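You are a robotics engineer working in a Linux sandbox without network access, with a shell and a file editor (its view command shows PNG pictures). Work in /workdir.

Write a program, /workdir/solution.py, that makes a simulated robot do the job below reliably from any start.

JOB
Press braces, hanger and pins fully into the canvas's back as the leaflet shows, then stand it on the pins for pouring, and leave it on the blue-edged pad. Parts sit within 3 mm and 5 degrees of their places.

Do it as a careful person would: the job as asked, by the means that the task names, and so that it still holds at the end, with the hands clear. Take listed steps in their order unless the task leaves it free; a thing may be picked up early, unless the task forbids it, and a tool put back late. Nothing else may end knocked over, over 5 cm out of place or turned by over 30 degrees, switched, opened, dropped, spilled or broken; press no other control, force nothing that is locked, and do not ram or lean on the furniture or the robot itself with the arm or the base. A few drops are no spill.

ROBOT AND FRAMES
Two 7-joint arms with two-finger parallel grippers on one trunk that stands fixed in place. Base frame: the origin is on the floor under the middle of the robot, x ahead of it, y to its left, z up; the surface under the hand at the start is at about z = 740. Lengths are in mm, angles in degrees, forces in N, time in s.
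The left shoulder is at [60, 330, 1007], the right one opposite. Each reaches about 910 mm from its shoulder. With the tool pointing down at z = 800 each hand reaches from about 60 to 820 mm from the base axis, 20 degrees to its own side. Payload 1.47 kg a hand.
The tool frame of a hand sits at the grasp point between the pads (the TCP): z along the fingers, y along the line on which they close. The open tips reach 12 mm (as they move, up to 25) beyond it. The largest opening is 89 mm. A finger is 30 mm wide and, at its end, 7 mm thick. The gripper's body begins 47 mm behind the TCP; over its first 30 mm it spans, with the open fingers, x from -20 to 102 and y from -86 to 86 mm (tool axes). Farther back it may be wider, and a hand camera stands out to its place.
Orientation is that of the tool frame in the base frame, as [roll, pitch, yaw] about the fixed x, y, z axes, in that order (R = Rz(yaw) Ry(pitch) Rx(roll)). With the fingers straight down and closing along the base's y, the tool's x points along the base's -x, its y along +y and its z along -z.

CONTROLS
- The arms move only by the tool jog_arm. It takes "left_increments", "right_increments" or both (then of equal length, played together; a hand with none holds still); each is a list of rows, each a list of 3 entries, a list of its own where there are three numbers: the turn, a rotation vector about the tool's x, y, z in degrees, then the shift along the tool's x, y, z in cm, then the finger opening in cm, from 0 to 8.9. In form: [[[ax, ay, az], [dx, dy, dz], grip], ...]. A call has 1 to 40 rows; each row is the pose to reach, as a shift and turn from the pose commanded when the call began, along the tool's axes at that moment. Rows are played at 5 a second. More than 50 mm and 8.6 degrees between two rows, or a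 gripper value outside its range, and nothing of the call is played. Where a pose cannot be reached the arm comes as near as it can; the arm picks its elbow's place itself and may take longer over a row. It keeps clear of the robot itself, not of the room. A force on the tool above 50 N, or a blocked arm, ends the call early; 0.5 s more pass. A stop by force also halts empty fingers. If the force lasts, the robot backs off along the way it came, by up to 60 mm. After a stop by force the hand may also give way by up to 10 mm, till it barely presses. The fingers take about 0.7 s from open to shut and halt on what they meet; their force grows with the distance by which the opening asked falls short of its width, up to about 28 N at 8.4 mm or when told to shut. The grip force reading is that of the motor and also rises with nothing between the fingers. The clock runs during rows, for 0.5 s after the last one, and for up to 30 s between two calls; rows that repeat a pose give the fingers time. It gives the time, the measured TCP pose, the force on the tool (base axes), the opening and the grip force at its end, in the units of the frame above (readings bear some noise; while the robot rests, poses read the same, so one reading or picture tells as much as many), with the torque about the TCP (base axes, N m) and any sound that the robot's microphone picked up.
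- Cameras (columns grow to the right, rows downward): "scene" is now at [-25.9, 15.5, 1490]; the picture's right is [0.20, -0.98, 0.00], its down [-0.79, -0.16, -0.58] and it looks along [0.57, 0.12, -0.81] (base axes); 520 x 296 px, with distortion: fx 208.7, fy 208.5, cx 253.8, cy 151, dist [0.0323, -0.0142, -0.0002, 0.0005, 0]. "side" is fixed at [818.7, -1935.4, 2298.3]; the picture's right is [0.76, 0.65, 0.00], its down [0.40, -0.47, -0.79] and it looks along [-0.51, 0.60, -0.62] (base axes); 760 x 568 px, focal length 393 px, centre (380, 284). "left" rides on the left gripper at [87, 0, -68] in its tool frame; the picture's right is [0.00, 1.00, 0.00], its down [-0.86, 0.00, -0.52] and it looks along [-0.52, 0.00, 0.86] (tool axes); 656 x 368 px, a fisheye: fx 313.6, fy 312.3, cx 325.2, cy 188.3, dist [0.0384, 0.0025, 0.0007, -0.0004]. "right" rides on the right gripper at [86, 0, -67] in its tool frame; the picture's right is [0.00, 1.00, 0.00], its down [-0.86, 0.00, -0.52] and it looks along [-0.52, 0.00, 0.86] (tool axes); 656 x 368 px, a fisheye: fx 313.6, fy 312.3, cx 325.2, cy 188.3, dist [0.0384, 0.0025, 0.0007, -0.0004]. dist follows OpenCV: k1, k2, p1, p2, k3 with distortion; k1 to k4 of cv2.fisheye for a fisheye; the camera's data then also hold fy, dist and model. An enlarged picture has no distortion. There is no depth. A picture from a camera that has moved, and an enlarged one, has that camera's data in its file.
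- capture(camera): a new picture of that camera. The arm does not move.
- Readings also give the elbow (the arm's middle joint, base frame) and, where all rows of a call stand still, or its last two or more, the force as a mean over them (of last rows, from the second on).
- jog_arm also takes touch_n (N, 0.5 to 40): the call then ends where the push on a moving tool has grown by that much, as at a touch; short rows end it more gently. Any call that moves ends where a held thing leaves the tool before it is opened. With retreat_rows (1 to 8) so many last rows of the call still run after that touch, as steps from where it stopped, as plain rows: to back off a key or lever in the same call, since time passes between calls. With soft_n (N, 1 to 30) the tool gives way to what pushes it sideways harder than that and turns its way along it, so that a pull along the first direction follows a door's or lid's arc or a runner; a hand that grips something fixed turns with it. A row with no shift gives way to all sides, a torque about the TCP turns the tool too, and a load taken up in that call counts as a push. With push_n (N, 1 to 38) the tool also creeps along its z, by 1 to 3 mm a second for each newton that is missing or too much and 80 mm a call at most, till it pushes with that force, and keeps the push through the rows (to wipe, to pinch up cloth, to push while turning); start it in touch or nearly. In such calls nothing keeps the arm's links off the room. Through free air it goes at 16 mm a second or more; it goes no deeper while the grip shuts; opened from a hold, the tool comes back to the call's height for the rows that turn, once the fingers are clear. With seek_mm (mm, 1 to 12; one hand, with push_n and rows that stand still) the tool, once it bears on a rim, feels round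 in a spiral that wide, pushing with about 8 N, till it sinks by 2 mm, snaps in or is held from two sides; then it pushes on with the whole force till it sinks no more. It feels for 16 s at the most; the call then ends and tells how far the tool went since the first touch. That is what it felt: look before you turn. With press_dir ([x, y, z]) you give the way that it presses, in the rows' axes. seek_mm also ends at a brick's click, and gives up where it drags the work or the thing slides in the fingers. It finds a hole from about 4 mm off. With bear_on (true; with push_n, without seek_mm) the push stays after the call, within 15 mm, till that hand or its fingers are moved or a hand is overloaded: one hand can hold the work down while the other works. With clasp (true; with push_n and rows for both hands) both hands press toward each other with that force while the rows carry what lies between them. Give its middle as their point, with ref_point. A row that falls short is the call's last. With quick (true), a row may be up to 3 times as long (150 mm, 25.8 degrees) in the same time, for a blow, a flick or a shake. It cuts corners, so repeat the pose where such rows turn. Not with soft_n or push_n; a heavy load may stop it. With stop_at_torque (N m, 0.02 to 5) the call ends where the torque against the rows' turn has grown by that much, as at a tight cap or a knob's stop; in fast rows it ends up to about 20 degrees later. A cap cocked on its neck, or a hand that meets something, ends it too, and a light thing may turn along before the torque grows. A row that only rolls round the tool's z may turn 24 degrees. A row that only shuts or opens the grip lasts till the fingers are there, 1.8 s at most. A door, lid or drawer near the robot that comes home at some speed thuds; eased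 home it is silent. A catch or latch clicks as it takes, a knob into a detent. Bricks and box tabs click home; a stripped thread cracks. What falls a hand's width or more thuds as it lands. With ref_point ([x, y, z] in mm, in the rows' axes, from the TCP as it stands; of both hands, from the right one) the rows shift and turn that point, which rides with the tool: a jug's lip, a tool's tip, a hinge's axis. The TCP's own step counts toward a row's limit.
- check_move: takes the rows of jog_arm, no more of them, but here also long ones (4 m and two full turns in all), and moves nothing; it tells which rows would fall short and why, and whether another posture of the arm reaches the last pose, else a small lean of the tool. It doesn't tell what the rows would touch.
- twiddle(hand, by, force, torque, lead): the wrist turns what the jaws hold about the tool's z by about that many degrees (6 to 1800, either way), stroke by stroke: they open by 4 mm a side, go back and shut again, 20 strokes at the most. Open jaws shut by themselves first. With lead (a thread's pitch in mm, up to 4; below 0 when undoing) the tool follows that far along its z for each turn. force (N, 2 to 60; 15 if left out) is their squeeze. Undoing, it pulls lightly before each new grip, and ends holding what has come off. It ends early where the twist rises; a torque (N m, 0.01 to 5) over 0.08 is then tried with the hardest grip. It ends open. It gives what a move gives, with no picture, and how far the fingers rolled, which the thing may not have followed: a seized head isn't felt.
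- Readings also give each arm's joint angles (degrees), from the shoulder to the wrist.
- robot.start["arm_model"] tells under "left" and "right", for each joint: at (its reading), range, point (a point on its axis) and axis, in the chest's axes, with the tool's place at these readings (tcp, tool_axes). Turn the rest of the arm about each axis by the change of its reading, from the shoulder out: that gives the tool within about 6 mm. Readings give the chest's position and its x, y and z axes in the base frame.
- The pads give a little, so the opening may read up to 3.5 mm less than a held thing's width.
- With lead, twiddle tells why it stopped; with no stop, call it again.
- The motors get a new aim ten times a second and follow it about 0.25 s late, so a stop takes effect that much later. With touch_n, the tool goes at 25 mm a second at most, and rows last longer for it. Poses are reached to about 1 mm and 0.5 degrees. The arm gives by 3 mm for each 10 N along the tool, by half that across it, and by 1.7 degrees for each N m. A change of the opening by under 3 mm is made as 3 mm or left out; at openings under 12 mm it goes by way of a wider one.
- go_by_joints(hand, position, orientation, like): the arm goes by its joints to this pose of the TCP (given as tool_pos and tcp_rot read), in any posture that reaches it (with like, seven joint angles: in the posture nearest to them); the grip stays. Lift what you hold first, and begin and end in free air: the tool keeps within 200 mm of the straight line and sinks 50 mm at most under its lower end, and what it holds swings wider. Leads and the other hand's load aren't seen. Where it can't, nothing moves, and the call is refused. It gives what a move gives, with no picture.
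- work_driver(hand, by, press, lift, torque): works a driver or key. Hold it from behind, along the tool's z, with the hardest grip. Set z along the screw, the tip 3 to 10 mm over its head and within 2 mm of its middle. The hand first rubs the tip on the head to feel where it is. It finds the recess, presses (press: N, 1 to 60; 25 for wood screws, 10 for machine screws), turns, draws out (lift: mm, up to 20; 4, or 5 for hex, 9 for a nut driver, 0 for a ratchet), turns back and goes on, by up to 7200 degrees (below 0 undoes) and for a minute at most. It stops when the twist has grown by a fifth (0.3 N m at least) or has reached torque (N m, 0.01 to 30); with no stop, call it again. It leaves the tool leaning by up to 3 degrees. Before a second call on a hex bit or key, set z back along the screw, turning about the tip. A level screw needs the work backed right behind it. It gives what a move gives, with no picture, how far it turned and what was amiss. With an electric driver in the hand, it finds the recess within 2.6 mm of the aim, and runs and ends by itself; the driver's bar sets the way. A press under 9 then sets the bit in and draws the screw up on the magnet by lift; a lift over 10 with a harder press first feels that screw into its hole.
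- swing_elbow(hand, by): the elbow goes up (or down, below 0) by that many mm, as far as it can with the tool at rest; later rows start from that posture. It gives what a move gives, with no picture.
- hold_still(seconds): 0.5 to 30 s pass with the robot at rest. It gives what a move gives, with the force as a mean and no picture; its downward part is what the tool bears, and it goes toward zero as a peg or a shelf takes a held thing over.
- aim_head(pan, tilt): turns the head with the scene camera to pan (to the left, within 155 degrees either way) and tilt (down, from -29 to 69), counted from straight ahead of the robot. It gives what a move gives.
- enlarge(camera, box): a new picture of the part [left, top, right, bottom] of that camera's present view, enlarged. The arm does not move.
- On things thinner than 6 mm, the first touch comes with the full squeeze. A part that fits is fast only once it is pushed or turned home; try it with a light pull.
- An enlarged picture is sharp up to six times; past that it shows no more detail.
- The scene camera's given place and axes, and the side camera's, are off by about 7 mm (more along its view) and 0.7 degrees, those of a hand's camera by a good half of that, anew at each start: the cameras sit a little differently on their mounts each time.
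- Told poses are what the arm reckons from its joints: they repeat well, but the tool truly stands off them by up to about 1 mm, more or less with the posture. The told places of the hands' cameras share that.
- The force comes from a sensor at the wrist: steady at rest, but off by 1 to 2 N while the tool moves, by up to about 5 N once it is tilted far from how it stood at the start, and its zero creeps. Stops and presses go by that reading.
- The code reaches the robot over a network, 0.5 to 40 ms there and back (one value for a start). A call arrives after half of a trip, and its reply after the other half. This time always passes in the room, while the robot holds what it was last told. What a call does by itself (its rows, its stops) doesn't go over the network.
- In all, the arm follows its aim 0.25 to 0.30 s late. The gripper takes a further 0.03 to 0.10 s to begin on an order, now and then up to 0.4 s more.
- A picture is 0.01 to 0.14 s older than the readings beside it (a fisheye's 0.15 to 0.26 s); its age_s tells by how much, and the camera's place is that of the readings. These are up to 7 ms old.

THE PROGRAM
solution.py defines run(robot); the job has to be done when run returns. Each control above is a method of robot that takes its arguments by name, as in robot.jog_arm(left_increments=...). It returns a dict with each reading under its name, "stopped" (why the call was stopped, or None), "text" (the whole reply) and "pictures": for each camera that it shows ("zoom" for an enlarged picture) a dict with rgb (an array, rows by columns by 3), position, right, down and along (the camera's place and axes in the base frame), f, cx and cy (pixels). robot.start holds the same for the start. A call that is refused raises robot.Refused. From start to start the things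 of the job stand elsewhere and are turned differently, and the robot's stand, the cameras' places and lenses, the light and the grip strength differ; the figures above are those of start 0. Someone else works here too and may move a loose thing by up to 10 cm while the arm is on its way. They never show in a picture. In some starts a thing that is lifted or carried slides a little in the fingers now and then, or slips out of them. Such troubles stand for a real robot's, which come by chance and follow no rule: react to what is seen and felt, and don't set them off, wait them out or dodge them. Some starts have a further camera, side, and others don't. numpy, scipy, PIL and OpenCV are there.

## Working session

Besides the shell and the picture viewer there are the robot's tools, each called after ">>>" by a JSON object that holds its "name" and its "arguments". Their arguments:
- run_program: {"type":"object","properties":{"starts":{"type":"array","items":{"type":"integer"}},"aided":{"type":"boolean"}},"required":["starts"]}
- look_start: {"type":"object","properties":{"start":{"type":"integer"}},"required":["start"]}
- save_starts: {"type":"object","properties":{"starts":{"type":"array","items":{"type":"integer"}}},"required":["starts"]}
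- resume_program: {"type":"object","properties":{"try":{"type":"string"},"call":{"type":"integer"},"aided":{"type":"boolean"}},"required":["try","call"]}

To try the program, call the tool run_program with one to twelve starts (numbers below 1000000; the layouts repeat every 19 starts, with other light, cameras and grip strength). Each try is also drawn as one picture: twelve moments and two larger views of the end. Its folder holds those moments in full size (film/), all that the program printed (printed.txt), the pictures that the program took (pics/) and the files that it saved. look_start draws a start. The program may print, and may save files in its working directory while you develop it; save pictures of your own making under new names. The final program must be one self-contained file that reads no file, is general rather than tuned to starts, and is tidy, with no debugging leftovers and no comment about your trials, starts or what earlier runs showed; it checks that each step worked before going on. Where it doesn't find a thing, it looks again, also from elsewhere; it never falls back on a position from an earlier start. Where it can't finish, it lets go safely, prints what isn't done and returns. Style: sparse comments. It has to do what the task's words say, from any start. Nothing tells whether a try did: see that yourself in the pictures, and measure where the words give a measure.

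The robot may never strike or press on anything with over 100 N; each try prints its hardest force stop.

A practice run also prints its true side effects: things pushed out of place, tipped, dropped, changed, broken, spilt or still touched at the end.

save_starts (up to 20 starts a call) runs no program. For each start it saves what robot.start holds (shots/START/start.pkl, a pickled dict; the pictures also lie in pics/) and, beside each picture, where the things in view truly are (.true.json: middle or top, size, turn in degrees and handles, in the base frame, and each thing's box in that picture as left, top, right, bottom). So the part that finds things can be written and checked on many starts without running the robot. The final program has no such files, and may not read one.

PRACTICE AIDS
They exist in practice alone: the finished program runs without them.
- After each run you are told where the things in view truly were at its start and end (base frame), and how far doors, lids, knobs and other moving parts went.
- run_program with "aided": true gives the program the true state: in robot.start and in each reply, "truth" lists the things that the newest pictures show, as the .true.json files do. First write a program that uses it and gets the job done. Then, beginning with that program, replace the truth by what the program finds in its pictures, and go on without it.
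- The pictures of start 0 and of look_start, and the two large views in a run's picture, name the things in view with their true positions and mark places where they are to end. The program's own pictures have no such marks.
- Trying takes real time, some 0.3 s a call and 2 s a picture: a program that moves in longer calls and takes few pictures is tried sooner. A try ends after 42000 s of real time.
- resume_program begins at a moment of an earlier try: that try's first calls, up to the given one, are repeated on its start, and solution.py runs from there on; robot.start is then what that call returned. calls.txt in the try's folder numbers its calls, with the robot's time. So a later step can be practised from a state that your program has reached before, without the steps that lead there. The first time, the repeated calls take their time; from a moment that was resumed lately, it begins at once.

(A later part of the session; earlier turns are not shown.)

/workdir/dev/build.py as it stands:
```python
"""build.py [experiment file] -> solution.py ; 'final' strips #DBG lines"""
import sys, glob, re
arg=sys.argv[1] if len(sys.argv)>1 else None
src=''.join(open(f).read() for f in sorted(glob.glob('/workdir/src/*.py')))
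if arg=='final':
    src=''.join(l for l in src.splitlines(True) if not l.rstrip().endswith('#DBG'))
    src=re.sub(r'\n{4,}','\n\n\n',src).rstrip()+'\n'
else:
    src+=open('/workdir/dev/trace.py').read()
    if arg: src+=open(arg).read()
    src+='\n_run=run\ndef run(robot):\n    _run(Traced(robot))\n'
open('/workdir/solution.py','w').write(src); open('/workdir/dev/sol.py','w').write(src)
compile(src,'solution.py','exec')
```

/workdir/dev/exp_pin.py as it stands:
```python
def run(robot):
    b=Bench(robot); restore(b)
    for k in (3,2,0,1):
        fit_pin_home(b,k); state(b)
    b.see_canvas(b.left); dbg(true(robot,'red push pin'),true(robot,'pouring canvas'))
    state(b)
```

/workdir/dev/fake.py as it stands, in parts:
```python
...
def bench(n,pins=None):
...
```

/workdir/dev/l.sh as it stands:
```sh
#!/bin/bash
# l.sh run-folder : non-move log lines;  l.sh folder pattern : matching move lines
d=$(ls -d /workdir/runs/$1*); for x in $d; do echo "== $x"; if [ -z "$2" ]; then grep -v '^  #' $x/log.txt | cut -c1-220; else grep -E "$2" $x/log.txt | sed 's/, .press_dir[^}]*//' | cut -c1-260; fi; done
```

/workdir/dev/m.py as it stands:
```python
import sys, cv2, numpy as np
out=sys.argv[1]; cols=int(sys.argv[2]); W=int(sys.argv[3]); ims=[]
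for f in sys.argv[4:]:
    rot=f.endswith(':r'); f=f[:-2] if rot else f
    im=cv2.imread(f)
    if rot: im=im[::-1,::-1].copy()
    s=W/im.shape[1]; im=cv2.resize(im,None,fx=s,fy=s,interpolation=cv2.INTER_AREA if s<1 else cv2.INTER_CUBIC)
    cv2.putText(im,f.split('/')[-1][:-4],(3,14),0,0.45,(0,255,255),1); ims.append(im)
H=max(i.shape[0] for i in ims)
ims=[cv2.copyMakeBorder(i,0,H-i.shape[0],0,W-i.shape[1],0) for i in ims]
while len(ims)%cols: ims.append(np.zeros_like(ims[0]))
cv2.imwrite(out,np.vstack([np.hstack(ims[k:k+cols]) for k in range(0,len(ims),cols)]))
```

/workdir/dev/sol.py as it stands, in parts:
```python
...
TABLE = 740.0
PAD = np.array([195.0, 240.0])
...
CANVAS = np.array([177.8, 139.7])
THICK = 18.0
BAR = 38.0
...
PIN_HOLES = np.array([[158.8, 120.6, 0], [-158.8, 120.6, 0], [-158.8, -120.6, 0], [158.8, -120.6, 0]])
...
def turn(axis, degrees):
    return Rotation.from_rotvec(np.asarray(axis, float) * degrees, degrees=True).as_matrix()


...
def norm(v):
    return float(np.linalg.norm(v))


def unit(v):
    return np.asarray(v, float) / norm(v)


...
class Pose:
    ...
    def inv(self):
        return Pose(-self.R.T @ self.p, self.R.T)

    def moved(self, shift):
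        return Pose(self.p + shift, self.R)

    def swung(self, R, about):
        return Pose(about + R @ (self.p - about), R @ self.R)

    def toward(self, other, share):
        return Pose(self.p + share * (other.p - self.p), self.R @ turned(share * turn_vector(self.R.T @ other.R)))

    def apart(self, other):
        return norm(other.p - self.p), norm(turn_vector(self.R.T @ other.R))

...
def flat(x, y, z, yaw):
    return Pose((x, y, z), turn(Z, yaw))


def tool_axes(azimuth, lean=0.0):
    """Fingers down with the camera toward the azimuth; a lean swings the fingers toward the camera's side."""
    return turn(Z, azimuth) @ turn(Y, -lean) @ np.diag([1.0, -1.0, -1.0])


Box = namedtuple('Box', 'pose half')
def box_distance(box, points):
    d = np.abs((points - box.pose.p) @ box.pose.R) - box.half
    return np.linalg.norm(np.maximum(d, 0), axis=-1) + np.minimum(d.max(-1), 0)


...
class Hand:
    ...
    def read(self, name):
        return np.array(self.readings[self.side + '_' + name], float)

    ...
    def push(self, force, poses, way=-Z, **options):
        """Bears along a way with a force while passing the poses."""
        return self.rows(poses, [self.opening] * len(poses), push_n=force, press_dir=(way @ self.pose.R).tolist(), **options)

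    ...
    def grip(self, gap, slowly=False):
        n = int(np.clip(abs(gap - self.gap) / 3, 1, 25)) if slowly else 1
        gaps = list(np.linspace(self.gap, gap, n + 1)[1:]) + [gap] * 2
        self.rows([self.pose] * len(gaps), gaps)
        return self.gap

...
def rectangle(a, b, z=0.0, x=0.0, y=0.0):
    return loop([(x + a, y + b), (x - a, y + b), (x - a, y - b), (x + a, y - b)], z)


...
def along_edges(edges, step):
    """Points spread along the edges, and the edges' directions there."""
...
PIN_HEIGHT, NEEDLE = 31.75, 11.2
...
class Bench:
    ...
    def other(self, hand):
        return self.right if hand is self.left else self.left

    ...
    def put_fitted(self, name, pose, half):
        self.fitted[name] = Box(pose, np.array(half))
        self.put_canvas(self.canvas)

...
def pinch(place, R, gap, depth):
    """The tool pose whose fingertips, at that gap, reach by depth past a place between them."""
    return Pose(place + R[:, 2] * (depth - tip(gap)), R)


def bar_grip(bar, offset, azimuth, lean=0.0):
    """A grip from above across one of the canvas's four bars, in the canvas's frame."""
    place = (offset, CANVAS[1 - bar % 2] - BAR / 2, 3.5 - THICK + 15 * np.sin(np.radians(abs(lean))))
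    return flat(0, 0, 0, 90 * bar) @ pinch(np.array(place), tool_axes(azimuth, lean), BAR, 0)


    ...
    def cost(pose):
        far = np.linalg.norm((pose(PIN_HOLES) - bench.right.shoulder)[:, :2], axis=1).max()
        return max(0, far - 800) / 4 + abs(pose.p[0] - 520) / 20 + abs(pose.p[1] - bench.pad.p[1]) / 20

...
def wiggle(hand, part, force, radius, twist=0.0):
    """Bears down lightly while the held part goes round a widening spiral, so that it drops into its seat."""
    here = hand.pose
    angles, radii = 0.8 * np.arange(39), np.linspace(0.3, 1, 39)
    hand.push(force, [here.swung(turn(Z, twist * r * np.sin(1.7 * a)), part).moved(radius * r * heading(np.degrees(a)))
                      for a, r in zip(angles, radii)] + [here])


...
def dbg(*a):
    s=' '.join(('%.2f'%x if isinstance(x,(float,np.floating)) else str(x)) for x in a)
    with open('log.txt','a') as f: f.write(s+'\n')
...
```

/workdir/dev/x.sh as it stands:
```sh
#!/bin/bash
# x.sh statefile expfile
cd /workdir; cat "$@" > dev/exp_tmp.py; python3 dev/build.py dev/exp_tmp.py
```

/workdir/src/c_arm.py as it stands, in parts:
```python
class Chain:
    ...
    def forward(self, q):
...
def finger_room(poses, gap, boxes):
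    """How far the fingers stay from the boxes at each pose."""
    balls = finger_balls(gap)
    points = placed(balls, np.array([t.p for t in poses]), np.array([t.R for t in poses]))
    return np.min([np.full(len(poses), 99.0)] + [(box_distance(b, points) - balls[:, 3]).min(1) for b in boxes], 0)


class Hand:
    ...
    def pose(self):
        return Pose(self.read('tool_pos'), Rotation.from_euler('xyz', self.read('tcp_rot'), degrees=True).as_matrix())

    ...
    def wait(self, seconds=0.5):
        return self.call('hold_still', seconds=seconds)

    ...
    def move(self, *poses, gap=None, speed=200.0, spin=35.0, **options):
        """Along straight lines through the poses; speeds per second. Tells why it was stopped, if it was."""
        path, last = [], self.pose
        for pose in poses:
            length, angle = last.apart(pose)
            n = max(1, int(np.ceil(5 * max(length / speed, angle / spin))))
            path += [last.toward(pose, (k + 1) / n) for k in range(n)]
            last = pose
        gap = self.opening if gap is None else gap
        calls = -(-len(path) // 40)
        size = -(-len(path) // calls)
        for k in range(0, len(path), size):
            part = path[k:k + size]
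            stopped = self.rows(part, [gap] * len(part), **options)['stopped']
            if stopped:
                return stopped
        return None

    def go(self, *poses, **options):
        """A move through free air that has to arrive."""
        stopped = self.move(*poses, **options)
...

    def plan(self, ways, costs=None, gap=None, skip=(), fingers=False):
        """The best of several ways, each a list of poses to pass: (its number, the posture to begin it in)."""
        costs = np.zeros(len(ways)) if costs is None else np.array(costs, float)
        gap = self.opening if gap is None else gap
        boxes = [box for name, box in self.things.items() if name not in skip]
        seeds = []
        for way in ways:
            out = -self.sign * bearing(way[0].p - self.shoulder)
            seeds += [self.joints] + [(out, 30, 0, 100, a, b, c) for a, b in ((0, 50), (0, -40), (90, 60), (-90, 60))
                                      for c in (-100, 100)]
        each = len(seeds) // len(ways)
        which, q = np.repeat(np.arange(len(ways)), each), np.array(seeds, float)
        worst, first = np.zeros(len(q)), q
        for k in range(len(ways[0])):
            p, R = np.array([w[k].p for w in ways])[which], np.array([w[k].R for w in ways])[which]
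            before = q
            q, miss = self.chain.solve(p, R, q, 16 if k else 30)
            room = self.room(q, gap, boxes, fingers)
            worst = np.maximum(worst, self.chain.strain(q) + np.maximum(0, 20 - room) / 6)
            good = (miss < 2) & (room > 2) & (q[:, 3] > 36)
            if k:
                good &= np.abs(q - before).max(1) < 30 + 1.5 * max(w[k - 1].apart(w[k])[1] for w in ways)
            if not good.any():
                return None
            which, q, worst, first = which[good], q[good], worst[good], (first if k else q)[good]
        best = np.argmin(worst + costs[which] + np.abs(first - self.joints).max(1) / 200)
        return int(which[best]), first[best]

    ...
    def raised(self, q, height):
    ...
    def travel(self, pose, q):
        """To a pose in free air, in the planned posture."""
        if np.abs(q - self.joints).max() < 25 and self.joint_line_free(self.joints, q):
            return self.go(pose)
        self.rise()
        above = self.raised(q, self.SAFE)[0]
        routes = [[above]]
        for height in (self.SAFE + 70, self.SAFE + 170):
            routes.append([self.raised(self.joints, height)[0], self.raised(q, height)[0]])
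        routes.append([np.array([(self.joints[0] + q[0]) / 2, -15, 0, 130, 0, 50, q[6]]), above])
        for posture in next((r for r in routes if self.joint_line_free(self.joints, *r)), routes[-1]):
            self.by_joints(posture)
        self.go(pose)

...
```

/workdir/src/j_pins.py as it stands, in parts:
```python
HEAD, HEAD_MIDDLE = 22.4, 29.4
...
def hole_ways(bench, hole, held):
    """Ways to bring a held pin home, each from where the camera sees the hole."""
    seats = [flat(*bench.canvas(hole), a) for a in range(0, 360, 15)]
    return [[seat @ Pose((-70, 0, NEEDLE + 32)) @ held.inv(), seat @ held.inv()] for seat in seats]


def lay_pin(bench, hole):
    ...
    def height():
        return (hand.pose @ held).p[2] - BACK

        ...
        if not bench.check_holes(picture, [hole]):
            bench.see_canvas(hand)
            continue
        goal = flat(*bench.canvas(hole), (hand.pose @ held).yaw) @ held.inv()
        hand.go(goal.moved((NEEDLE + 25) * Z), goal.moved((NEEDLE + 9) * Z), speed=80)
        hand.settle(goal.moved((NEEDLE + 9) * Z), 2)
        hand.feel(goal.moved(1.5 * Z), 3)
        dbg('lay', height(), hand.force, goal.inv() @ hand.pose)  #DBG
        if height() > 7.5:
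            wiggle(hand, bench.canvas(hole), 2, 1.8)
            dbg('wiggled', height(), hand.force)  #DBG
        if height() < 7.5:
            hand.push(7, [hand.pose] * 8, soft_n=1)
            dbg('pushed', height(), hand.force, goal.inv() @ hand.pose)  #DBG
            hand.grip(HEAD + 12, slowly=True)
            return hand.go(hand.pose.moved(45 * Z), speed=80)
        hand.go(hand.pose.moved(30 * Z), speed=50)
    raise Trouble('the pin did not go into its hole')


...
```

```bash
cd /workdir && grep -B4 -A3 "^lay " runs/024_start10/log.txt | sed 's/, .press_dir[^}]*//' | cut -c1-290 | head -28; grep -B4 "holes \[\]" runs/024_start10/log.txt | cut -c1-200; ls runs/024_start10/pics/*zoom.png | tail -22 | cut -d/ -f4 | tr '\n' ' '
```

```text
  #365 495s jog r [745.3, 98.4, 810.1] [-178.6, -64.4, 44.0] F [0.3, 0.4, -0.4] g 22.50 q [10, 71, 27, 76, -28, -22, -8]   
  #366 495s jog r [744.4, 99.4, 810.0] [-178.6, -64.4, 44.0] F [0.4, 0.3, -0.6] g 22.50 q [10, 71, 27, 76, -27, -22, -8]   
  #367 496s jog r [744.3, 98.4, 810.1] [-179.4, -64.0, 44.7] F [0.4, 0.2, -0.8] g 22.50 q [10, 70, 27, 76, -27, -22, -8]   
  #368 497s jog r [744.7, 98.2, 797.4] [-179.4, -64.2, 44.7] F [0.3, 0.4, -2.7] g 22.50 q [10, 72, 27, 75, -28, -22, -9] {'touch_n': 3} stopped in row 4 (right hand): the force on the tool changed by as much as was asked; the commanded pose now lies on the row's line, as far along as the t
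lay 7.81 [ 0.3  0.4 -2.7] <[ 6.9  0.3 -3.8] [-0.  -0.1 -0.2]>
  #369 506s jog r [744.3, 98.9, 796.4] [-178.9, -64.4, 43.9] F [-1.2, -0.2, 2.8] g 22.50 q [10, 72, 26, 75, -27, -23, -9] {'push_n': 2}  
wiggled 6.88 [-1.2 -0.2  2.8]
  #370 508s jog r [744.0, 98.9, 795.6] [-179.2, -65.1, 44.2] F [0.1, 0.7, 6.1] g 22.50 q [11, 73, 26, 74, -27, -24, -9] {'push_n': 7}  
--
  #436 596s jog r [746.8, -201.3, 810.3] [176.9, -64.9, -12.3] F [0.3, 0.1, -0.3] g 22.80 q [41, 60, -20, 97, 59, -37, -14]   
  #437 597s jog r [744.7, -200.9, 809.0] [178.0, -64.7, -13.2] F [0.2, 0.4, -0.2] g 22.80 q [41, 59, -19, 98, 58, -37, -13]   
  #438 598s jog r [744.6, -201.2, 809.0] [177.1, -65.3, -11.9] F [0.1, 0.2, -0.2] g 22.80 q [41, 59, -19, 98, 57, -38, -12]   
  #439 599s jog r [745.9, -200.6, 798.4] [177.0, -65.1, -12.3] F [0.3, 0.2, -1.2] g 22.80 q [41, 61, -19, 96, 58, -38, -13] {'touch_n': 3} stopped in row 4 (right hand): the force on the tool changed by as much as was asked; the commanded pose now lies on the row's line, as far along as th
lay 9.13 [ 0.3  0.2 -1.2] <[ 8.4 -0.4 -3.5] [-0.   0.2 -0. ]>
  #440 608s jog r [745.4, -200.8, 798.2] [176.9, -64.8, -12.3] F [-2.2, 0.4, 2.6] g 22.80 q [41, 61, -19, 96, 58, -37, -13] {'push_n': 2}  
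wiggled 8.82 [-2.2  0.4  2.6]
  #441 609s jog r [745.1, -201.2, 827.5] [177.0, -64.8, -12.4] F [0.3, 0.2, -0.4] g 22.80 q [42, 57, -20, 98, 60, -36, -16]   
--
  #464 632s jog r [740.9, -211.0, 809.8] [176.7, -68.7, 18.1] F [0.4, 0.2, -0.1] g 22.80 q [0, 54, 9, 111, -8, -52, -7]   
  #465 633s jog r [740.5, -211.0, 808.1] [177.3, -68.2, 17.5] F [0.3, 0.4, -0.7] g 22.80 q [0, 54, 9, 111, -8, -52, -7]   
  #466 634s jog r [740.6, -210.2, 808.2] [178.5, -68.3, 16.4] F [0.5, 0.2, -0.6] g 22.80 q [0, 54, 9, 111, -8, -52, -7]   
  #467 635s jog r [740.5, -210.6, 798.6] [176.7, -68.6, 18.0] F [0.4, -0.2, -1.0] g 22.80 q [0, 56, 9, 110, -7, -53, -7] {'touch_n': 3} stopped in row 4 (right hand): the force on the tool changed by as much as was asked; the commanded pose now lies on the row's line, as far along as the t
lay 10.13 [ 0.4 -0.2 -1. ] <[ 9.4 -0.1 -3.7] [-0.1  0.2 -0.2]>
  #468 644s jog r [740.4, -210.8, 797.1] [177.0, -68.7, 17.8] F [-1.5, 0.3, 2.3] g 22.80 q [0, 56, 9, 109, -8, -53, -7] {'push_n': 2}  
wiggled 8.67 [-1.5  0.3  2.3]
  #469 645s jog r [740.3, -211.4, 825.2] [176.8, -68.6, 17.9] F [0.0, 0.4, -0.5] g 22.80 q [0, 52, 9, 112, -7, -51, -7]   
--
  #489 664s jog r [739.8, -211.7, 808.1] [178.1, -69.2, 16.9] F [0.3, 0.3, -0.6] g 22.80 q [0, 55, 9, 110, -8, -53, -6]   
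  #449 pic {'camera': 'right', 'box': [187, 78, 446, 337]}
  #450 pic {'camera': 'right', 'box': [243, 194, 386, 337]}
held pin <[-20.5  -0.9  30. ] [-178.5  -68.4   -0.6]> <[-20.4  -0.2  30.2] [-178.5  -68.2   -0.6]> 0.98 22.80
check canvas <[637.8 -48.7 758. ] [-0.   0.  90.9]> 0.99
holes []
--
  #474 pic {'camera': 'right', 'box': [190, 81, 448, 339]}
  #475 pic {'camera': 'right', 'box': [245, 194, 388, 337]}
held pin <[-21.    0.1  30.1] [-179.5  -69.3   -0. ]> <[-21.   -0.3  30.3] [-179.2  -69.3   -0.2]> 0.97 22.80
check canvas <[636.5 -48.1 758. ] [-0.   0.  90.6]> 0.99
holes []
453_zoom.png 458_zoom.png 462_zoom.png 468_zoom.png 471_zoom.png 479_zoom.png 486_zoom.png 487_zoom.png 496_zoom.png 502_zoom.png 503_zoom.png 509_zoom.png 510_zoom.png 515_zoom.png 516_zoom.png 525_zoom.png 528_zoom.png 529_zoom.png 535_zoom.png 536_zoom.png 541_zoom.png 542_zoom.png 
```

```bash
cd /workdir && python3 dev/m.py dev/a.png 4 400 runs/024_start10/pics/{486,502,515,528}_zoom.png
```

```text
(no output)
```

View /workdir/dev/a.png

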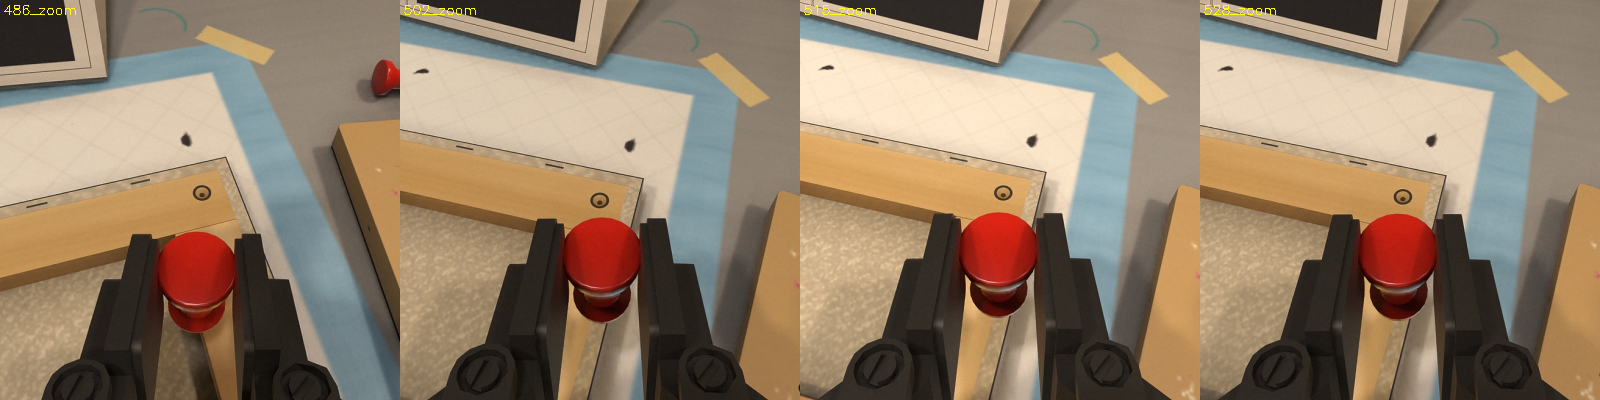

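```bash
cd /workdir && python3 - <<'E'
f='src/j_pins.py'; s=open(f).read()
s=s.replace("Pose((-70, 0, NEEDLE + 32))","Pose((-88, 0, NEEDLE + 32))")
a=s.index("        if height() > 7.5:")
b=s.index("            hand.grip(HEAD + 12")
s=s[:a]+'''        if height() > 10:
            wiggle(hand, bench.canvas(hole), 2, 1.8)
            dbg('wiggled', height(), hand.force)  #DBG
        for force in (8, 12):
            if height() > 5:
                hand.push(force, [hand.pose] * 8, soft_n=1)
                dbg('pushed', height(), hand.force, goal.inv() @ hand.pose)  #DBG
        if height() < 7.5:
            hand.push(1, [hand.pose] * 5, soft_n=1)
'''+s[b:]
open(f,'w').write(s)
E
sed -i 's/for k in (3,2,0,1)/for k in (2,0,1)/' dev/exp_pin.py; dev/x.sh runs/024_start10/state392.py dev/exp_pin.py
```

```text
(no output)
```

>>> {"name": "resume_program", "arguments": {"try": "runs/024_start10", "call": 392, "aided": true}}

```text
start 10: the program crashed; ended at 752 s after 163 calls; force stops 0; side effects: none; picture: runs/025_start10/film.png
truly, at the start (base frame, mm): blue-edged pad top [705.0, -30.0, 740.0], turned -90.0 degrees; pouring canvas middle [692.0, 13.0, 749.0], turned -93.0 degrees; long brace middle [643.0, 341.0, 765.0], turned -8.0 degrees; short brace middle [635.0, 286.0, 765.0], turned -98.0 degrees; sawtooth hanger middle [559.0, -430.0, 746.0], turned -57.0 degrees; red push pin middle [821.0, -363.0, 750.0], turned -32.0 degrees; red push pin middle [655.0, -488.0, 750.0], turned -24.0 degrees; red push pin middle [779.0, -418.0, 750.0], turned -5.0 degrees; red push pin middle [549.0, -325.0, 750.0], turned -151.0 degrees; pin block middle [692.0, -334.0, 750.0], turned -99.0 degrees; brace rest middle [639.0, 313.0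, 750.0], turned -98.0 degrees
truly, at the end (base frame, mm): blue-edged pad top [705.0, -30.0, 740.0], turned -90.0 degrees; pouring canvas middle [640.0, -49.0, 749.0], turned 91.0 degrees; long brace middle [640.0, -49.0, 753.0], turned 91.0 degrees; short brace middle [640.0, -49.0, 753.0], turned 91.0 degrees; sawtooth hanger middle [514.0, -52.0, 758.0], turned 92.0 degrees; red push pin middle [821.0, -363.0, 750.0], turned -32.0 degrees; red push pin middle [764.0, -206.0, 769.0], turned -180.0 degrees; red push pin middle [515.0, 107.0, 769.0], turned 151.0 degrees; red push pin middle [756.0, 112.0, 769.0], turned -124.0 degrees; pin block middle [692.0, -334.0, 750.0], turned -99.0 degrees; leaflet middle [996.0, 27.0, 873.0], turned -97.0 degrees
Traceback (most recent call last):
  File "solution.py", line 1776, in run
    _run(Traced(robot))
    ~~~~^^^^^^^^^^^^^^^
  File "solution.py", line 1770, in run
    fit_pin_home(b,k); state(b)
    ~~~~~~~~~~~~^^^^^
  File "solution.py", line 1708, in fit_pin_home
    lay_pin(bench, hole)
    ~~~~~~~^^^^^^^^^^^^^
  File "solution.py", line 1672, in lay_pin
    hand, held = bench.right, pick_pin(bench)
                              ~~~~~~~~^^^^^^^
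  File "solution.py", line 1649, in pick_pin
    pin, held = take_pin(bench, hand, *choice)
                ~~~~~~~~^^^^^^^^^^^^^^^^^^^^^^
  File "solution.py", line 1615, in take_pin
    hand.go((pin @ grip).moved(height * Z))
    ~~~~~~~^^^^^^^^^^^^^^^^^^^^^^^^^^^^^^^^
  File "solution.py", line 334, in go
    raise Trouble('the %s hand did not get to its place (%s)' % (self.side, stopped or 'out of reach'))
<run_path>.Trouble: the right hand did not get to its place (out of reach)
```

```bash
cd /workdir; dev/l.sh 025 | grep -v '^pin '
```

```text
== /workdir/runs/025_start10
take pin [ 655.83 -482.05  750.02] [ 656.21 -482.13  750.91] (0.9195634355332349, 0.3630444481960956) 0.96 width 22.40 <[ 657.8 -468.1  769.7] [180.   20.6  81.9]>
held pin <[-20.6  -0.   30.1] [180. -65.   0.]> <[-20.7   0.1  30.3] [-178.6  -64.7   -0.2]> 0.99 22.50
held pin <[-20.7   0.1  30.3] [-178.6  -64.7   -0.2]> <[-20.   -0.6  31.5] [-178.3  -64.8   -0.6]> 0.99 22.50
check canvas <[640.4 -50.3 758. ] [-0.   0.  91.4]> 0.99
holes [array([ 0.11,  0.03, -0.  ])]
lay 6.73 [ 0.4  0.3 -2.5] <[ 6.2  0.2 -2.8] [-0.1 -0.3 -0.1]>
pushed 5.85 [-0.9  0.   7.8] <[ 5.1 -0.2 -2. ] [-0.1  1.1  0.2]>
pushed 4.89 [-0.7 -0.2 11.9] <[ 3.9 -0.2 -2. ] [-0.   1.5  0.4]>
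check canvas <[639.1 -49.6 758. ] [-0.  -0.  91.3]> 0.75
press right 5 pin 2 [-158.8  -120.6    31.75] 4.97
    12 [ 0.2  0.1 12.3] [3.18 0.22 4.67] 0
    22 [ 2.9  0.9 19.5] [ 1.38 -0.18 -0.33] 1
STATE 462
take pin [ 777.89 -423.03  750.46] [ 778.04 -423.6   751.57] (1.2163843983634455, 0.18421323717922578) 0.91 width 22.40 <[ 772.5 -434.   772.4] [-171.5   20.4  -98.6]>
held pin <[-17.6   0.   31.6] [180. -65.  -0.]> <[-17.1   0.1  32.8] [179.2 -64.6  -0. ]> 0.79 22.80
held pin <[-17.1   0.1  32.8] [179.2 -64.6  -0. ]> <[-16.3   0.8  34.1] [178.7 -65.5   0.3]> 0.99 22.80
check canvas <[641.7 -48.5 758. ] [-0.   0.  91.4]> 0.82
holes [array([-0.2 ,  0.03,  0.01])]
lay 8.25 [ 0.  -0.6 -1.1] <[ 7.5 -0.2 -3.5] [-0.2 -0.1  0. ]>
pushed 7.02 [-0.6 -0.2  7.5] <[ 5.9 -0.2 -2.9] [-0.2  1.   0. ]>
pushed 5.20 [ 0.4  0.  11.1] <[ 4.1 -0.2 -2.1] [-0.2  1.4  0.2]>
check canvas <[640.1 -49.3 758. ] [-0.  -0.  91.4]> 0.71
press right 0 pin 0 [158.8  120.6   31.75] 5.88
    12 [-0.2  0.2 10.7] [0.58 0.79 5.48] 0
    22 [ 0.2  0.  21.4] [0.78 1.59 3.78] 0
    30 [ 0.3  0.1 30.6] [0.18 0.89 0.28] 1
STATE 530
```

```bash
cd /workdir && tail -22 runs/025_start10/log.txt | cut -c1-330
```

```text
  #537 pic {'camera': 'right', 'box': [143, 21, 505, 338]}
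  #538 732s go_ r [692.0, -368.5, 977.5] [-179.9, -28.8, -4.0] F [0.0, 0.2, -0.1] g 88.80 q [-3, 13, 0, 110, 0, 28, 1]   
  #539 734s go_ r [803.8, -364.8, 956.3] [-179.9, -29.0, -3.1] F [0.0, 0.3, -0.3] g 88.80 q [-3, 36, 0, 79, 0, 36, 1]   
  #540 735s jog r [804.3, -364.3, 957.5] [-179.9, -29.1, -3.1] F [0.1, 0.2, -0.2] g 88.80 q [-3, 36, 0, 79, 0, 36, 1]   
  #542 pic {'camera': 'right', 'box': [148, 27, 501, 334]}
  #543 738s go_ r [679.7, -365.4, 1067.8] [-179.9, -29.2, -3.6] F [0.2, 0.4, -0.7] g 88.80 q [-4, 7, 0, 104, 0, 40, 0]   
  #544 738s jog r [679.7, -366.5, 1066.4] [-179.9, -29.0, -3.6] F [0.0, 0.2, -0.1] g 88.80 q [-4, 7, 0, 104, 0, 41, 0]   
  #546 pic {'camera': 'right', 'box': [185, 0, 463, 359]}
pin [ 822.44 -357.75  749.66] 73.74 87.44 0.93
pin [ 777.17 -189.4   753.39] 160.65 108.77 -0.02
pin [ 762.94 -205.77  775.66] 38.18 1.30 0.85
pin [ 821.4  -341.7   749.93] 105.09 88.13 0.17
pin [ 821.49 -341.87  749.89] 104.61 88.26 0.17
pin [ 761.64 -208.24  798.5 ] -82.44 7.78 -0.02
  #547 744s go_ r [765.9, -367.5, 985.8] [-178.8, -24.1, -10.4] F [0.2, 0.0, -0.1] g 88.80 q [-2, 30, -1, 82, -2, 44, 9]   
  #548 746s go_ r [821.3, -363.3, 870.7] [179.8, -20.2, -16.0] F [0.2, 0.3, 0.0] g 88.80 q [1, 52, -4, 62, -3, 47, 17]   
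  #549 746s jog r [820.5, -362.7, 836.4] [-179.8, -19.4, -16.6] F [0.2, 0.5, -1.0] g 88.80 q [1, 55, -4, 62, -3, 44, 17]   
  #550 749s jog r [821.4, -363.0, 836.8] [-179.7, -19.9, -16.6] F [0.1, 0.3, 0.0] g 52.00 q [1, 55, -4, 63, -3, 43, 18]   
  #551 749s jog r [821.4, -363.0, 836.8] [179.8, -20.0, -15.9] F [0.1, 0.0, 0.0] g 52.00 q [1, 55, -4, 63, -3, 43, 17]   
  #553 pic {'camera': 'right', 'box': [251, 168, 369, 286]}
  #554 751s jog r [822.7, -363.3, 802.3] [-179.6, -20.2, -16.7] F [0.4, 0.5, 1.7] g 52.00 q [1, 58, -4, 63, -3, 39, 18]   
  #555 752s jog r [819.6, -363.7, 791.5] [179.7, -19.8, -15.9] F [0.0, 0.2, 0.3] g 52.00 q [1, 58, -4, 64, -3, 39, 18]   
```

View /workdir/runs/025_start10/film.png

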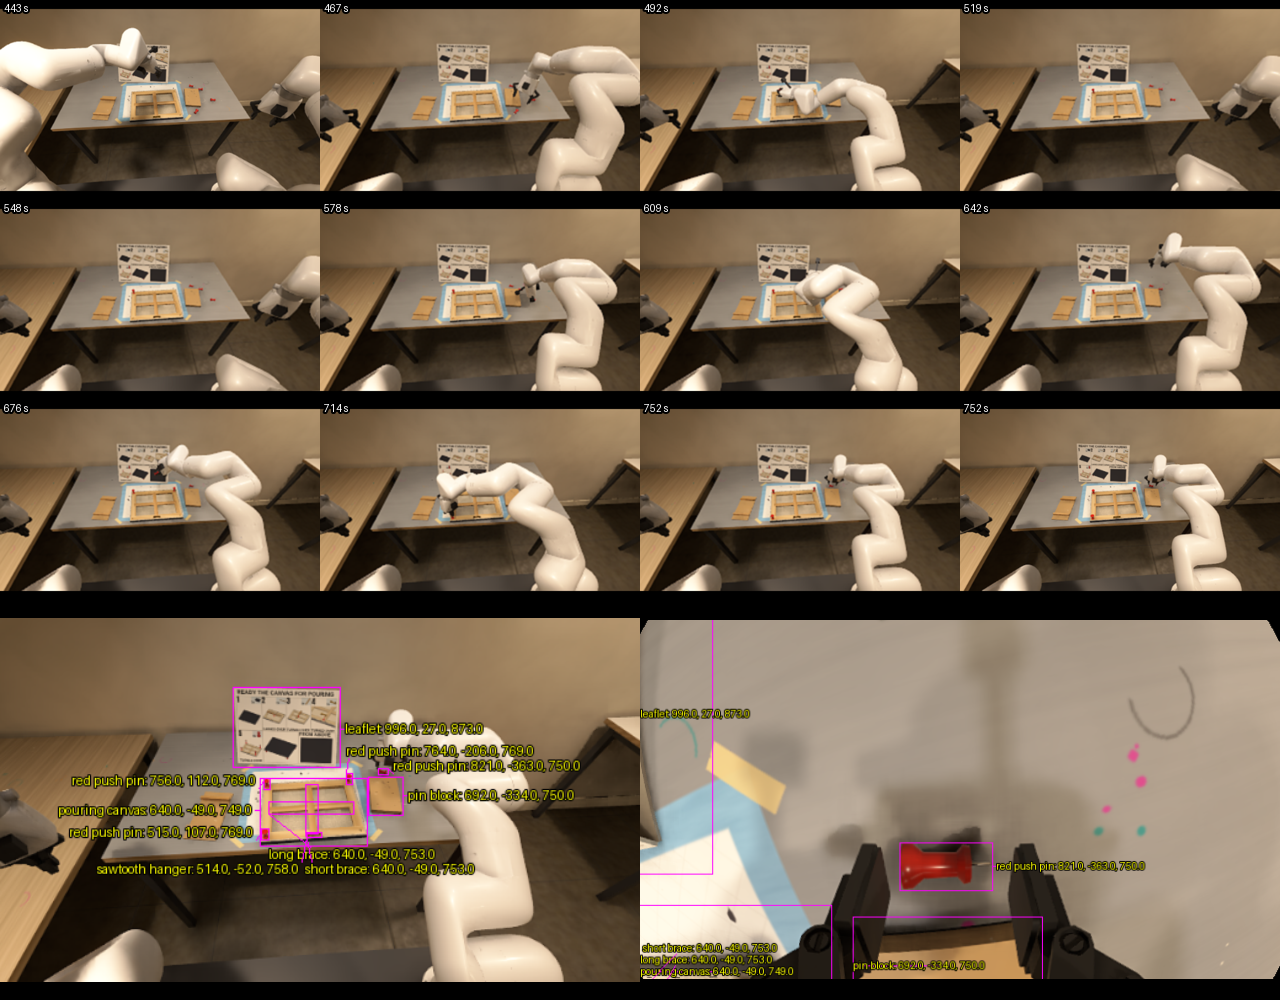

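```bash
cd /workdir && cat dev/fake.py dev/t13.py; python3 - <<'E'
f='src/c_arm.py'; s=open(f).read()
s=s.replace('''            if stopped:
                return stopped
        return None
''','''            if stopped:
                return stopped
            if self.pose.apart(part[-1])[0] > 1.5:
                self.wait()
        return None
''')
s=s.replace('''    def plan(self, ways,''','''    def limbs(self, q):
        """Boxes round the gripper, the wrist and the forearm in a posture."""
        p, R, joints, _ = (a[0] for a in self.chain.forward(q[None]))
        boxes = [Box(Pose(p, R) @ Pose((0, 0, -z)), np.array(half)) for z, half in ((10, (16, 60, 35)), (130, (45, 65, 90)))]
        along = unit(joints[4] - joints[3])
        aside = unit(np.cross(along, Z + 1e-3 * X))
        forearm = Pose((joints[3] + joints[4]) / 2, np.array([along, aside, np.cross(along, aside)]).T)
        return boxes + [Box(forearm, np.array([norm(joints[4] - joints[3]) / 2 + 50, 50, 50]))]

    def plan(self, ways,''')
s=s.replace("for height in (self.SAFE + 70, self.SAFE + 170):","for height in (self.SAFE + 70, self.SAFE + 170, self.SAFE + 290):")
open(f,'w').write(s)
E
cat > src/k_flip.py <<'E'
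# The canvas is raised about the lower edge of its hanger side, and lowered about the heads of the pins on that side.
RAISING_PIVOT = np.array([0, CANVAS[1], -THICK])
LOWERING_PIVOT = np.array([0, PIN_HOLES[0, 1] + HEAD / 2, PIN_HEIGHT])
TOP_EDGE = np.array([0, -CANVAS[1], 0])
LANDING, PITCH, LOOSE = 60.0, 32.0, 56.0


def tilted(canvas, pivot, angle):
    return canvas.swung(turn(canvas.R[:, 0], angle), canvas(pivot))


def edge_grip(azimuth):
    """A grip on the middle of the bar opposite the hanger, across the canvas's thickness."""
    return pinch(TOP_EDGE - Z * THICK / 2, turn(X, 90) @ tool_axes(azimuth), THICK, 26)


def stands(bench):
    """Places on the pad for the canvas on its pins, each with its cost."""
    rim = np.vstack([along_edges(rectangle(*CANVAS, z), 20)[0] for z in (0, -THICK)])
    boxes, found = bench.boxes(but=['canvas', *bench.fitted]), []
    for x, y, yaw in [(x, y, yaw) for x in (-15, -30, -42) for y in (0, 30, -30) for yaw in (0, 10, -10)]:
        stand = bench.pad @ flat(x, y, PIN_HEIGHT, 90 + yaw) @ Pose(R=turn(X, 180))
        points = np.vstack([stand(rim), tilted(stand, LOWERING_PIVOT, LANDING)(rim)])
        room = min(box_distance(box, points).min() for box in boxes)
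        margin = (PAD - np.abs(bench.pad.inv()(stand(rim))[:, :2])).min()
        if room > 5 and margin > 8:
            found.append((stand, max(0, 25 - room) / 5 + max(0, 30 - margin) / 10))
    return found


def swinging(raised, stand, grip):
    """The hand's way that swings the hanging canvas out, till its lower pins are just over the pad."""
    landing = tilted(stand, LOWERING_PIVOT, LANDING)
    poses = [raised.toward(landing, share) for share in np.linspace(0, 1, 7)]
    low = [min(pose([RAISING_PIVOT, -TOP_EDGE, LOWERING_PIVOT])[:, 2]) for pose in poses]
    return [pose.moved((TABLE + 16 - z) * Z) @ grip for pose, z in zip(poses, low)]


def lowering(stand, grip):
    """The hand's ways that lower the canvas onto its pins: first gripping it, then with it lying on the lower finger."""
    gripped = [tilted(stand, LOWERING_PIVOT, angle) for angle in np.linspace(LANDING, PITCH, 5)]
    opened = gripped[-1] @ grip.moved(-Z * (LOOSE - THICK) / 2)
    loose = [opened.moved(tilted(stand, LOWERING_PIVOT, angle)(TOP_EDGE) - gripped[-1](TOP_EDGE)) for angle in (24, 16, 8, 0)]
    loose.append(loose[-1].moved(-4 * Z))
    return [pose @ grip for pose in gripped], loose + [loose[-1] @ Pose(-60 * Z)]


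def plan_raising(bench, hand, canvas, angle):
    """A grip from above with which the hand can raise the canvas by the angle, its way, and the posture to begin in."""
    side = np.sign(canvas.R[:, 0] @ (hand.shoulder - bench.other(hand).shoulder))
    grips = [(bar_grip(2, -side * 112, 90 + 90 * side, lean), abs(lean) / 10) for lean in (0, 15)]
    grips += [(bar_grip(2 + side, side * 80, azimuth, lean), 0.5 + abs(lean) / 10) for azimuth in (0, 180) for lean in (0, 15, -15)]
    grips = [g for g in grips if finger_room([canvas @ g[0]], BAR + 18, bench.boxes(but=['canvas']))[0] > 2]
    arc = [tilted(canvas, RAISING_PIVOT, -a) for a in np.linspace(0, angle, 9)]
    ways = [[canvas.moved(60 * Z) @ grip] + [pose @ grip for pose in arc] + [arc[-1] @ grip.moved(50 * Z)] for grip, _ in grips]
    found = ways and hand.plan(ways, [cost for _, cost in grips], BAR + 18, skip=['canvas', *bench.fitted])
    return found and (grips[found[0]][0], ways[found[0]], found[1])


def plan_lowering(bench, hand, raised):
    """A grip and a stand with which the hand can take the raised canvas and lower it, and the posture to begin in."""
    options = [(edge_grip(azimuth), stand, cost) for stand, cost in stands(bench) for azimuth in (0, 180)]
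    ways = [[raised @ grip @ Pose(-70 * Z)] + swinging(raised, stand, grip) + sum(lowering(stand, grip), [])
            for grip, stand, _ in options]
    found = ways and hand.plan(ways, [cost for _, _, cost in options], LOOSE, skip=['canvas', *bench.fitted])
    return found and (*options[found[0]][:2], found[1])
E
python3 dev/build.py dev/exp_pin.py
```

```text
from off import *
import pickle
class Fake:
    def __init__(s,n): s.start=pickle.load(open('/workdir/shots/%d/start.pkl'%(n%19),'rb')); s.truth=None
def bench(n,pins=None):
    b=Bench(Fake(n)); T=truth(n)
    b.pad=flat(*T['blue-edged pad'][0][0],0)
    c,yaw,_=T.get('leaflet',[(b.pad.p+(285,0,133),-90,0)])[0]; foot=flat(*c,yaw); b.put_leaflet(flat(*(c-turn(Z,yaw)@SHEET((0,150,0)))[:2],TABLE,yaw))
    c,yaw,_=T['pin block'][0]; b.things['block']=Box(flat(*c,yaw),np.array([55.,90,10]))
    c,yaw,_=T['brace rest'][0]; b.things['rest']=Box(flat(*c,yaw),np.array([56.,112,10]))
    if pins: b.put_pins(pins)
    b.put_canvas(work_place(b,90))
    return b
def scan_pins(n):
    import os
    d='/workdir/runs/010_start%d'%n; f=d+'/pins.pkl'
    if not os.path.exists(f):
        F=sorted(glob.glob(d+'/pics/*zoom.png'))[-4:-1]; cal=pickle.load(open(d+'/cal.pkl','rb')); P=[load(x,Pose(cal[2],cal[3])) for x in F]
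        pad=flat(*truth(n)['blue-edged pad'][0][0],0); old=sol.dbg; sol.dbg=lambda*a:None
        pins=find_pins(P,Box(pad@Pose((10,-340,0)),(270,200))); sol.dbg=old
        pickle.dump([(p.p,p.R) for p in pins],open(f,'wb'))
    return [Pose(*p) for p in pickle.load(open(f,'rb'))]
from fake import *
for n in (0,4,6,7,8,11,12,13,14,16,17,24):
    pins=scan_pins(n); b=bench(n,pins); R=b.right; out=[]
    for k,pin in enumerate(pins):
        name='loose pin %d'%k; t=time.time()
        G=free_grips(b,pin,name,head_grips(pin,SLANTS),PIN_GAP)
        f=R.plan(pin_ways(pin,G),[c for _,c in G],PIN_GAP,[name]) if G else None
        blk=box_distance(b.things['block'],pin(np.array([[0,0,29.],[0,0,1.5]])))
        out.append('[t%d r%d hd%d blk%d,%d %s]'%(np.degrees(np.arccos(pin.R[2,2])),norm((pin.p-R.shoulder)[:2]),wrap(bearing(pin.R[:,2])-bearing(pin.p-R.shoulder)),*blk,'OK%.1f'%G[f[0]][1] if f else 'NOREACH' if G else 'NOROOM'))
    H=[]
    for h in PIN_HOLES:
        W,S=hole_ways(b,h,head_grip(0,65).inv()); f=R.plan(W,None,HEAD,['canvas']); H.append(S[f[0]].yaw.__round__() if f else None)
    print(n,b.canvas.p[:2].round(),' '.join(out),H)
```

```bash
cd /workdir && python3 - <<'E'
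f='dev/fake.py'; s=open(f).read()
s=s.replace("c,yaw,_=T['brace rest'][0];","c,yaw,_=T.get('brace rest',[(b.pad.p+(0,340,10),-90,0)])[0];")
open(f,'w').write(s)
E
cat > dev/t16.py <<'E'
from fake import *
for n in map(int,sys.argv[1:]):
    b=bench(n); out=[]; t=time.time()
    for k,h in enumerate(PIN_HOLES): b.put_fitted('pin %d'%k,Pose(h+Z*16),(11,11,16))
    for A in (b.left,b.right):
        B=b.other(A)
        for ang in (65,75,85):
            r=plan_raising(b,A,b.canvas,ang); l=plan_lowering(b,B,tilted(b.canvas,RAISING_PIVOT,-ang))
            out.append('%s%d:%s/%s'%(A.side[0],ang,'%d,%d'%tuple(r[0].p[:2]) if r else '-','%d,%d,%d'%(*(l[1].p-b.pad.p)[:2],l[1].yaw-90) if l else '-'))
    print(n,b.pad.p[:2],b.canvas.p[:2].round(),len(stands(b)),' '.join(out),round(time.time()-t),flush=True)
E
cd dev; (python3 t16.py 0 1 2 3 4 5 6 7 8 9 > /tmp/a.txt 2>&1 & python3 t16.py 10 11 12 13 14 15 16 17 18 > /tmp/b.txt 2>&1; wait); cat /tmp/a.txt /tmp/b.txt
```

```text
Traceback (most recent call last):
  File "/workdir/dev/t16.py", line 8, in <module>
    r=plan_raising(b,A,b.canvas,ang); l=plan_lowering(b,B,tilted(b.canvas,RAISING_PIVOT,-ang))
  File "/workdir/dev/sol.py", line 1778, in plan_raising
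    grips += [(bar_grip(2 + side, side * 80, azimuth, lean), 0.5 + abs(lean) / 10) for azimuth in (0, 180) for lean in (0, 15, -15)]
               ~~~~~~~~^^^^^^^^^^^^^^^^^^^^^^^^^^^^^^^^^^^^
  File "/workdir/dev/sol.py", line 1144, in bar_grip
    place = (offset, CANVAS[1 - bar % 2] - BAR / 2, 3.5 - THICK + 15 * np.sin(np.radians(abs(lean))))
                     ~~~~~~^^^^^^^^^^^^^
IndexError: only integers, slices (`:`), ellipsis (`...`), numpy.newaxis (`None`) and integer or boolean arrays are valid indices
Traceback (most recent call last):
  File "/workdir/dev/t16.py", line 8, in <module>
    r=plan_raising(b,A,b.canvas,ang); l=plan_lowering(b,B,tilted(b.canvas,RAISING_PIVOT,-ang))
  File "/workdir/dev/sol.py", line 1778, in plan_raising
    grips += [(bar_grip(2 + side, side * 80, azimuth, lean), 0.5 + abs(lean) / 10) for azimuth in (0, 180) for lean in (0, 15, -15)]
               ~~~~~~~~^^^^^^^^^^^^^^^^^^^^^^^^^^^^^^^^^^^^
  File "/workdir/dev/sol.py", line 1144, in bar_grip
    place = (offset, CANVAS[1 - bar % 2] - BAR / 2, 3.5 - THICK + 15 * np.sin(np.radians(abs(lean))))
                     ~~~~~~^^^^^^^^^^^^^
IndexError: only integers, slices (`:`), ellipsis (`...`), numpy.newaxis (`None`) and integer or boolean arrays are valid indices
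```

```bash
cd /workdir && sed -i 's/side = np.sign(canvas.R\[:, 0\] @ (hand.shoulder - bench.other(hand).shoulder))/side = hand.sign/' src/k_flip.py && python3 dev/build.py dev/exp_pin.py; cd dev; export OMP_NUM_THREADS=1 OPENBLAS_NUM_THREADS=1; (python3 t16.py 0 1 2 3 4 5 6 7 8 9 > /tmp/a.txt 2>&1 & python3 t16.py 10 11 12 13 14 15 16 17 18 > /tmp/b.txt 2>&1; wait); cat /tmp/a.txt /tmp/b.txt
```

```text
0 [555. 170.] [486. 150.] 15 l65:105,-120/- l75:-/- l85:-/-15,0,0 r65:-158,-79/-15,-30,0 r75:-158,-79/-15,-30,0 r85:-158,-79/-15,-30,0 4
1 [505. 120.] [436. 140.] 14 l65:105,-120/- l75:105,-120/-15,30,0 l85:-/-15,30,0 r65:-158,-79/-15,0,0 r75:-158,-79/-15,0,0 r85:-158,-79/-15,0,0 4
2 [505.  20.] [506.  20.] 15 l65:158,-80/- l75:-/-15,30,0 l85:158,-73/-15,30,0 r65:-158,-79/-15,-30,0 r75:-158,-86/-15,-30,0 r85:-158,-73/-15,-30,0 4
3 [655. -30.] [586. -30.] 15 l65:158,-80/- l75:158,-80/-15,30,0 l85:158,-80/-15,30,0 r65:-158,-79/- r75:-158,-79/- r85:-112,-120/-15,-30,0 3
4 [655. 120.] [586. 120.] 15 l65:158,-86/- l75:158,-86/- l85:-/-15,0,0 r65:-158,-79/- r75:-158,-79/-15,0,0 r85:-158,-79/-15,0,0 3
5 [655. 170.] [586. 130.] 15 l65:158,-80/- l75:158,-86/- l85:-/-15,-30,0 r65:-158,-79/- r75:-158,-79/-15,-30,0 r85:-158,-79/-15,-30,0 3
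6 [705.  70.] [636.  50.] 15 l65:158,-80/- l75:158,-80/- l85:111,-120/-15,0,0 r65:-158,-79/- r75:-158,-79/- r85:-158,-79/-15,-30,0 2
7 [655. -30.] [586. -30.] 15 l65:158,-80/- l75:158,-80/-15,30,0 l85:158,-80/-15,30,0 r65:-158,-79/- r75:-158,-79/- r85:-112,-120/-15,-30,0 3
8 [605. 170.] [536. 130.] 15 l65:158,-86/- l75:-/- l85:-/-15,0,0 r65:-158,-79/-15,-30,0 r75:-158,-79/-15,-30,0 r85:-158,-79/-15,-30,0 3
9 [505.  20.] [506.  20.] 15 l65:158,-80/- l75:-/-15,30,0 l85:158,-73/-15,30,0 r65:-158,-79/-15,-30,0 r75:-158,-86/-15,-30,0 r85:-158,-73/-15,-30,0 4
10 [705. -30.] [636. -40.] 15 l65:158,-80/- l75:158,-80/- l85:158,-80/-15,30,0 r65:-158,-79/- r75:-158,-79/- r85:-158,-79/-15,-30,0 3
11 [505. 120.] [456. 120.] 15 l65:105,-120/- l75:105,-120/-15,30,0 l85:105,-120/-15,30,0 r65:-158,-79/-15,-30,0 r75:-158,-79/-15,-30,0 r85:-158,-79/-15,-30,0 4
12 [605.  20.] [536.  20.] 15 l65:158,-80/- l75:158,-73/-15,30,0 l85:158,-73/-15,30,0 r65:-158,-79/- r75:-158,-79/-15,-30,0 r85:-158,-73/-15,-30,0 3
13 [605. 120.] [536. 110.] 12 l65:158,-86/- l75:-/- l85:-/-30,30,0 r65:-158,-79/-30,0,0 r75:-158,-79/-30,0,0 r85:-158,-79/-30,0,0 3
14 [505. 120.] [456. 120.] 15 l65:105,-120/- l75:105,-120/-15,30,0 l85:105,-120/-15,30,0 r65:-158,-79/-15,-30,0 r75:-158,-79/-15,-30,0 r85:-158,-79/-15,-30,0 4
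15 [555. -30.] [516. -20.] 15 l65:158,-80/- l75:158,-86/-15,30,0 l85:158,-73/-15,30,0 r65:-158,-79/- r75:-158,-79/-15,0,0 r85:-112,-120/-15,0,0 4
16 [555.  20.] [516.  20.] 15 l65:158,-80/- l75:-/-15,30,0 l85:158,-73/-15,30,0 r65:-158,-79/- r75:-158,-86/-15,-30,0 r85:-158,-73/-15,-30,0 3
17 [605. 120.] [536.  80.] 15 l65:158,-80/- l75:-/- l85:-/-15,30,0 r65:-158,-79/-15,-30,0 r75:-158,-79/-15,-30,0 r85:-158,-79/-15,-30,0 3
18 [505.  20.] [506.  20.] 15 l65:158,-80/- l75:-/-15,30,0 l85:158,-73/-15,30,0 r65:-158,-79/-15,-30,0 r75:-158,-86/-15,-30,0 r85:-158,-73/-15,-30,0 4
```

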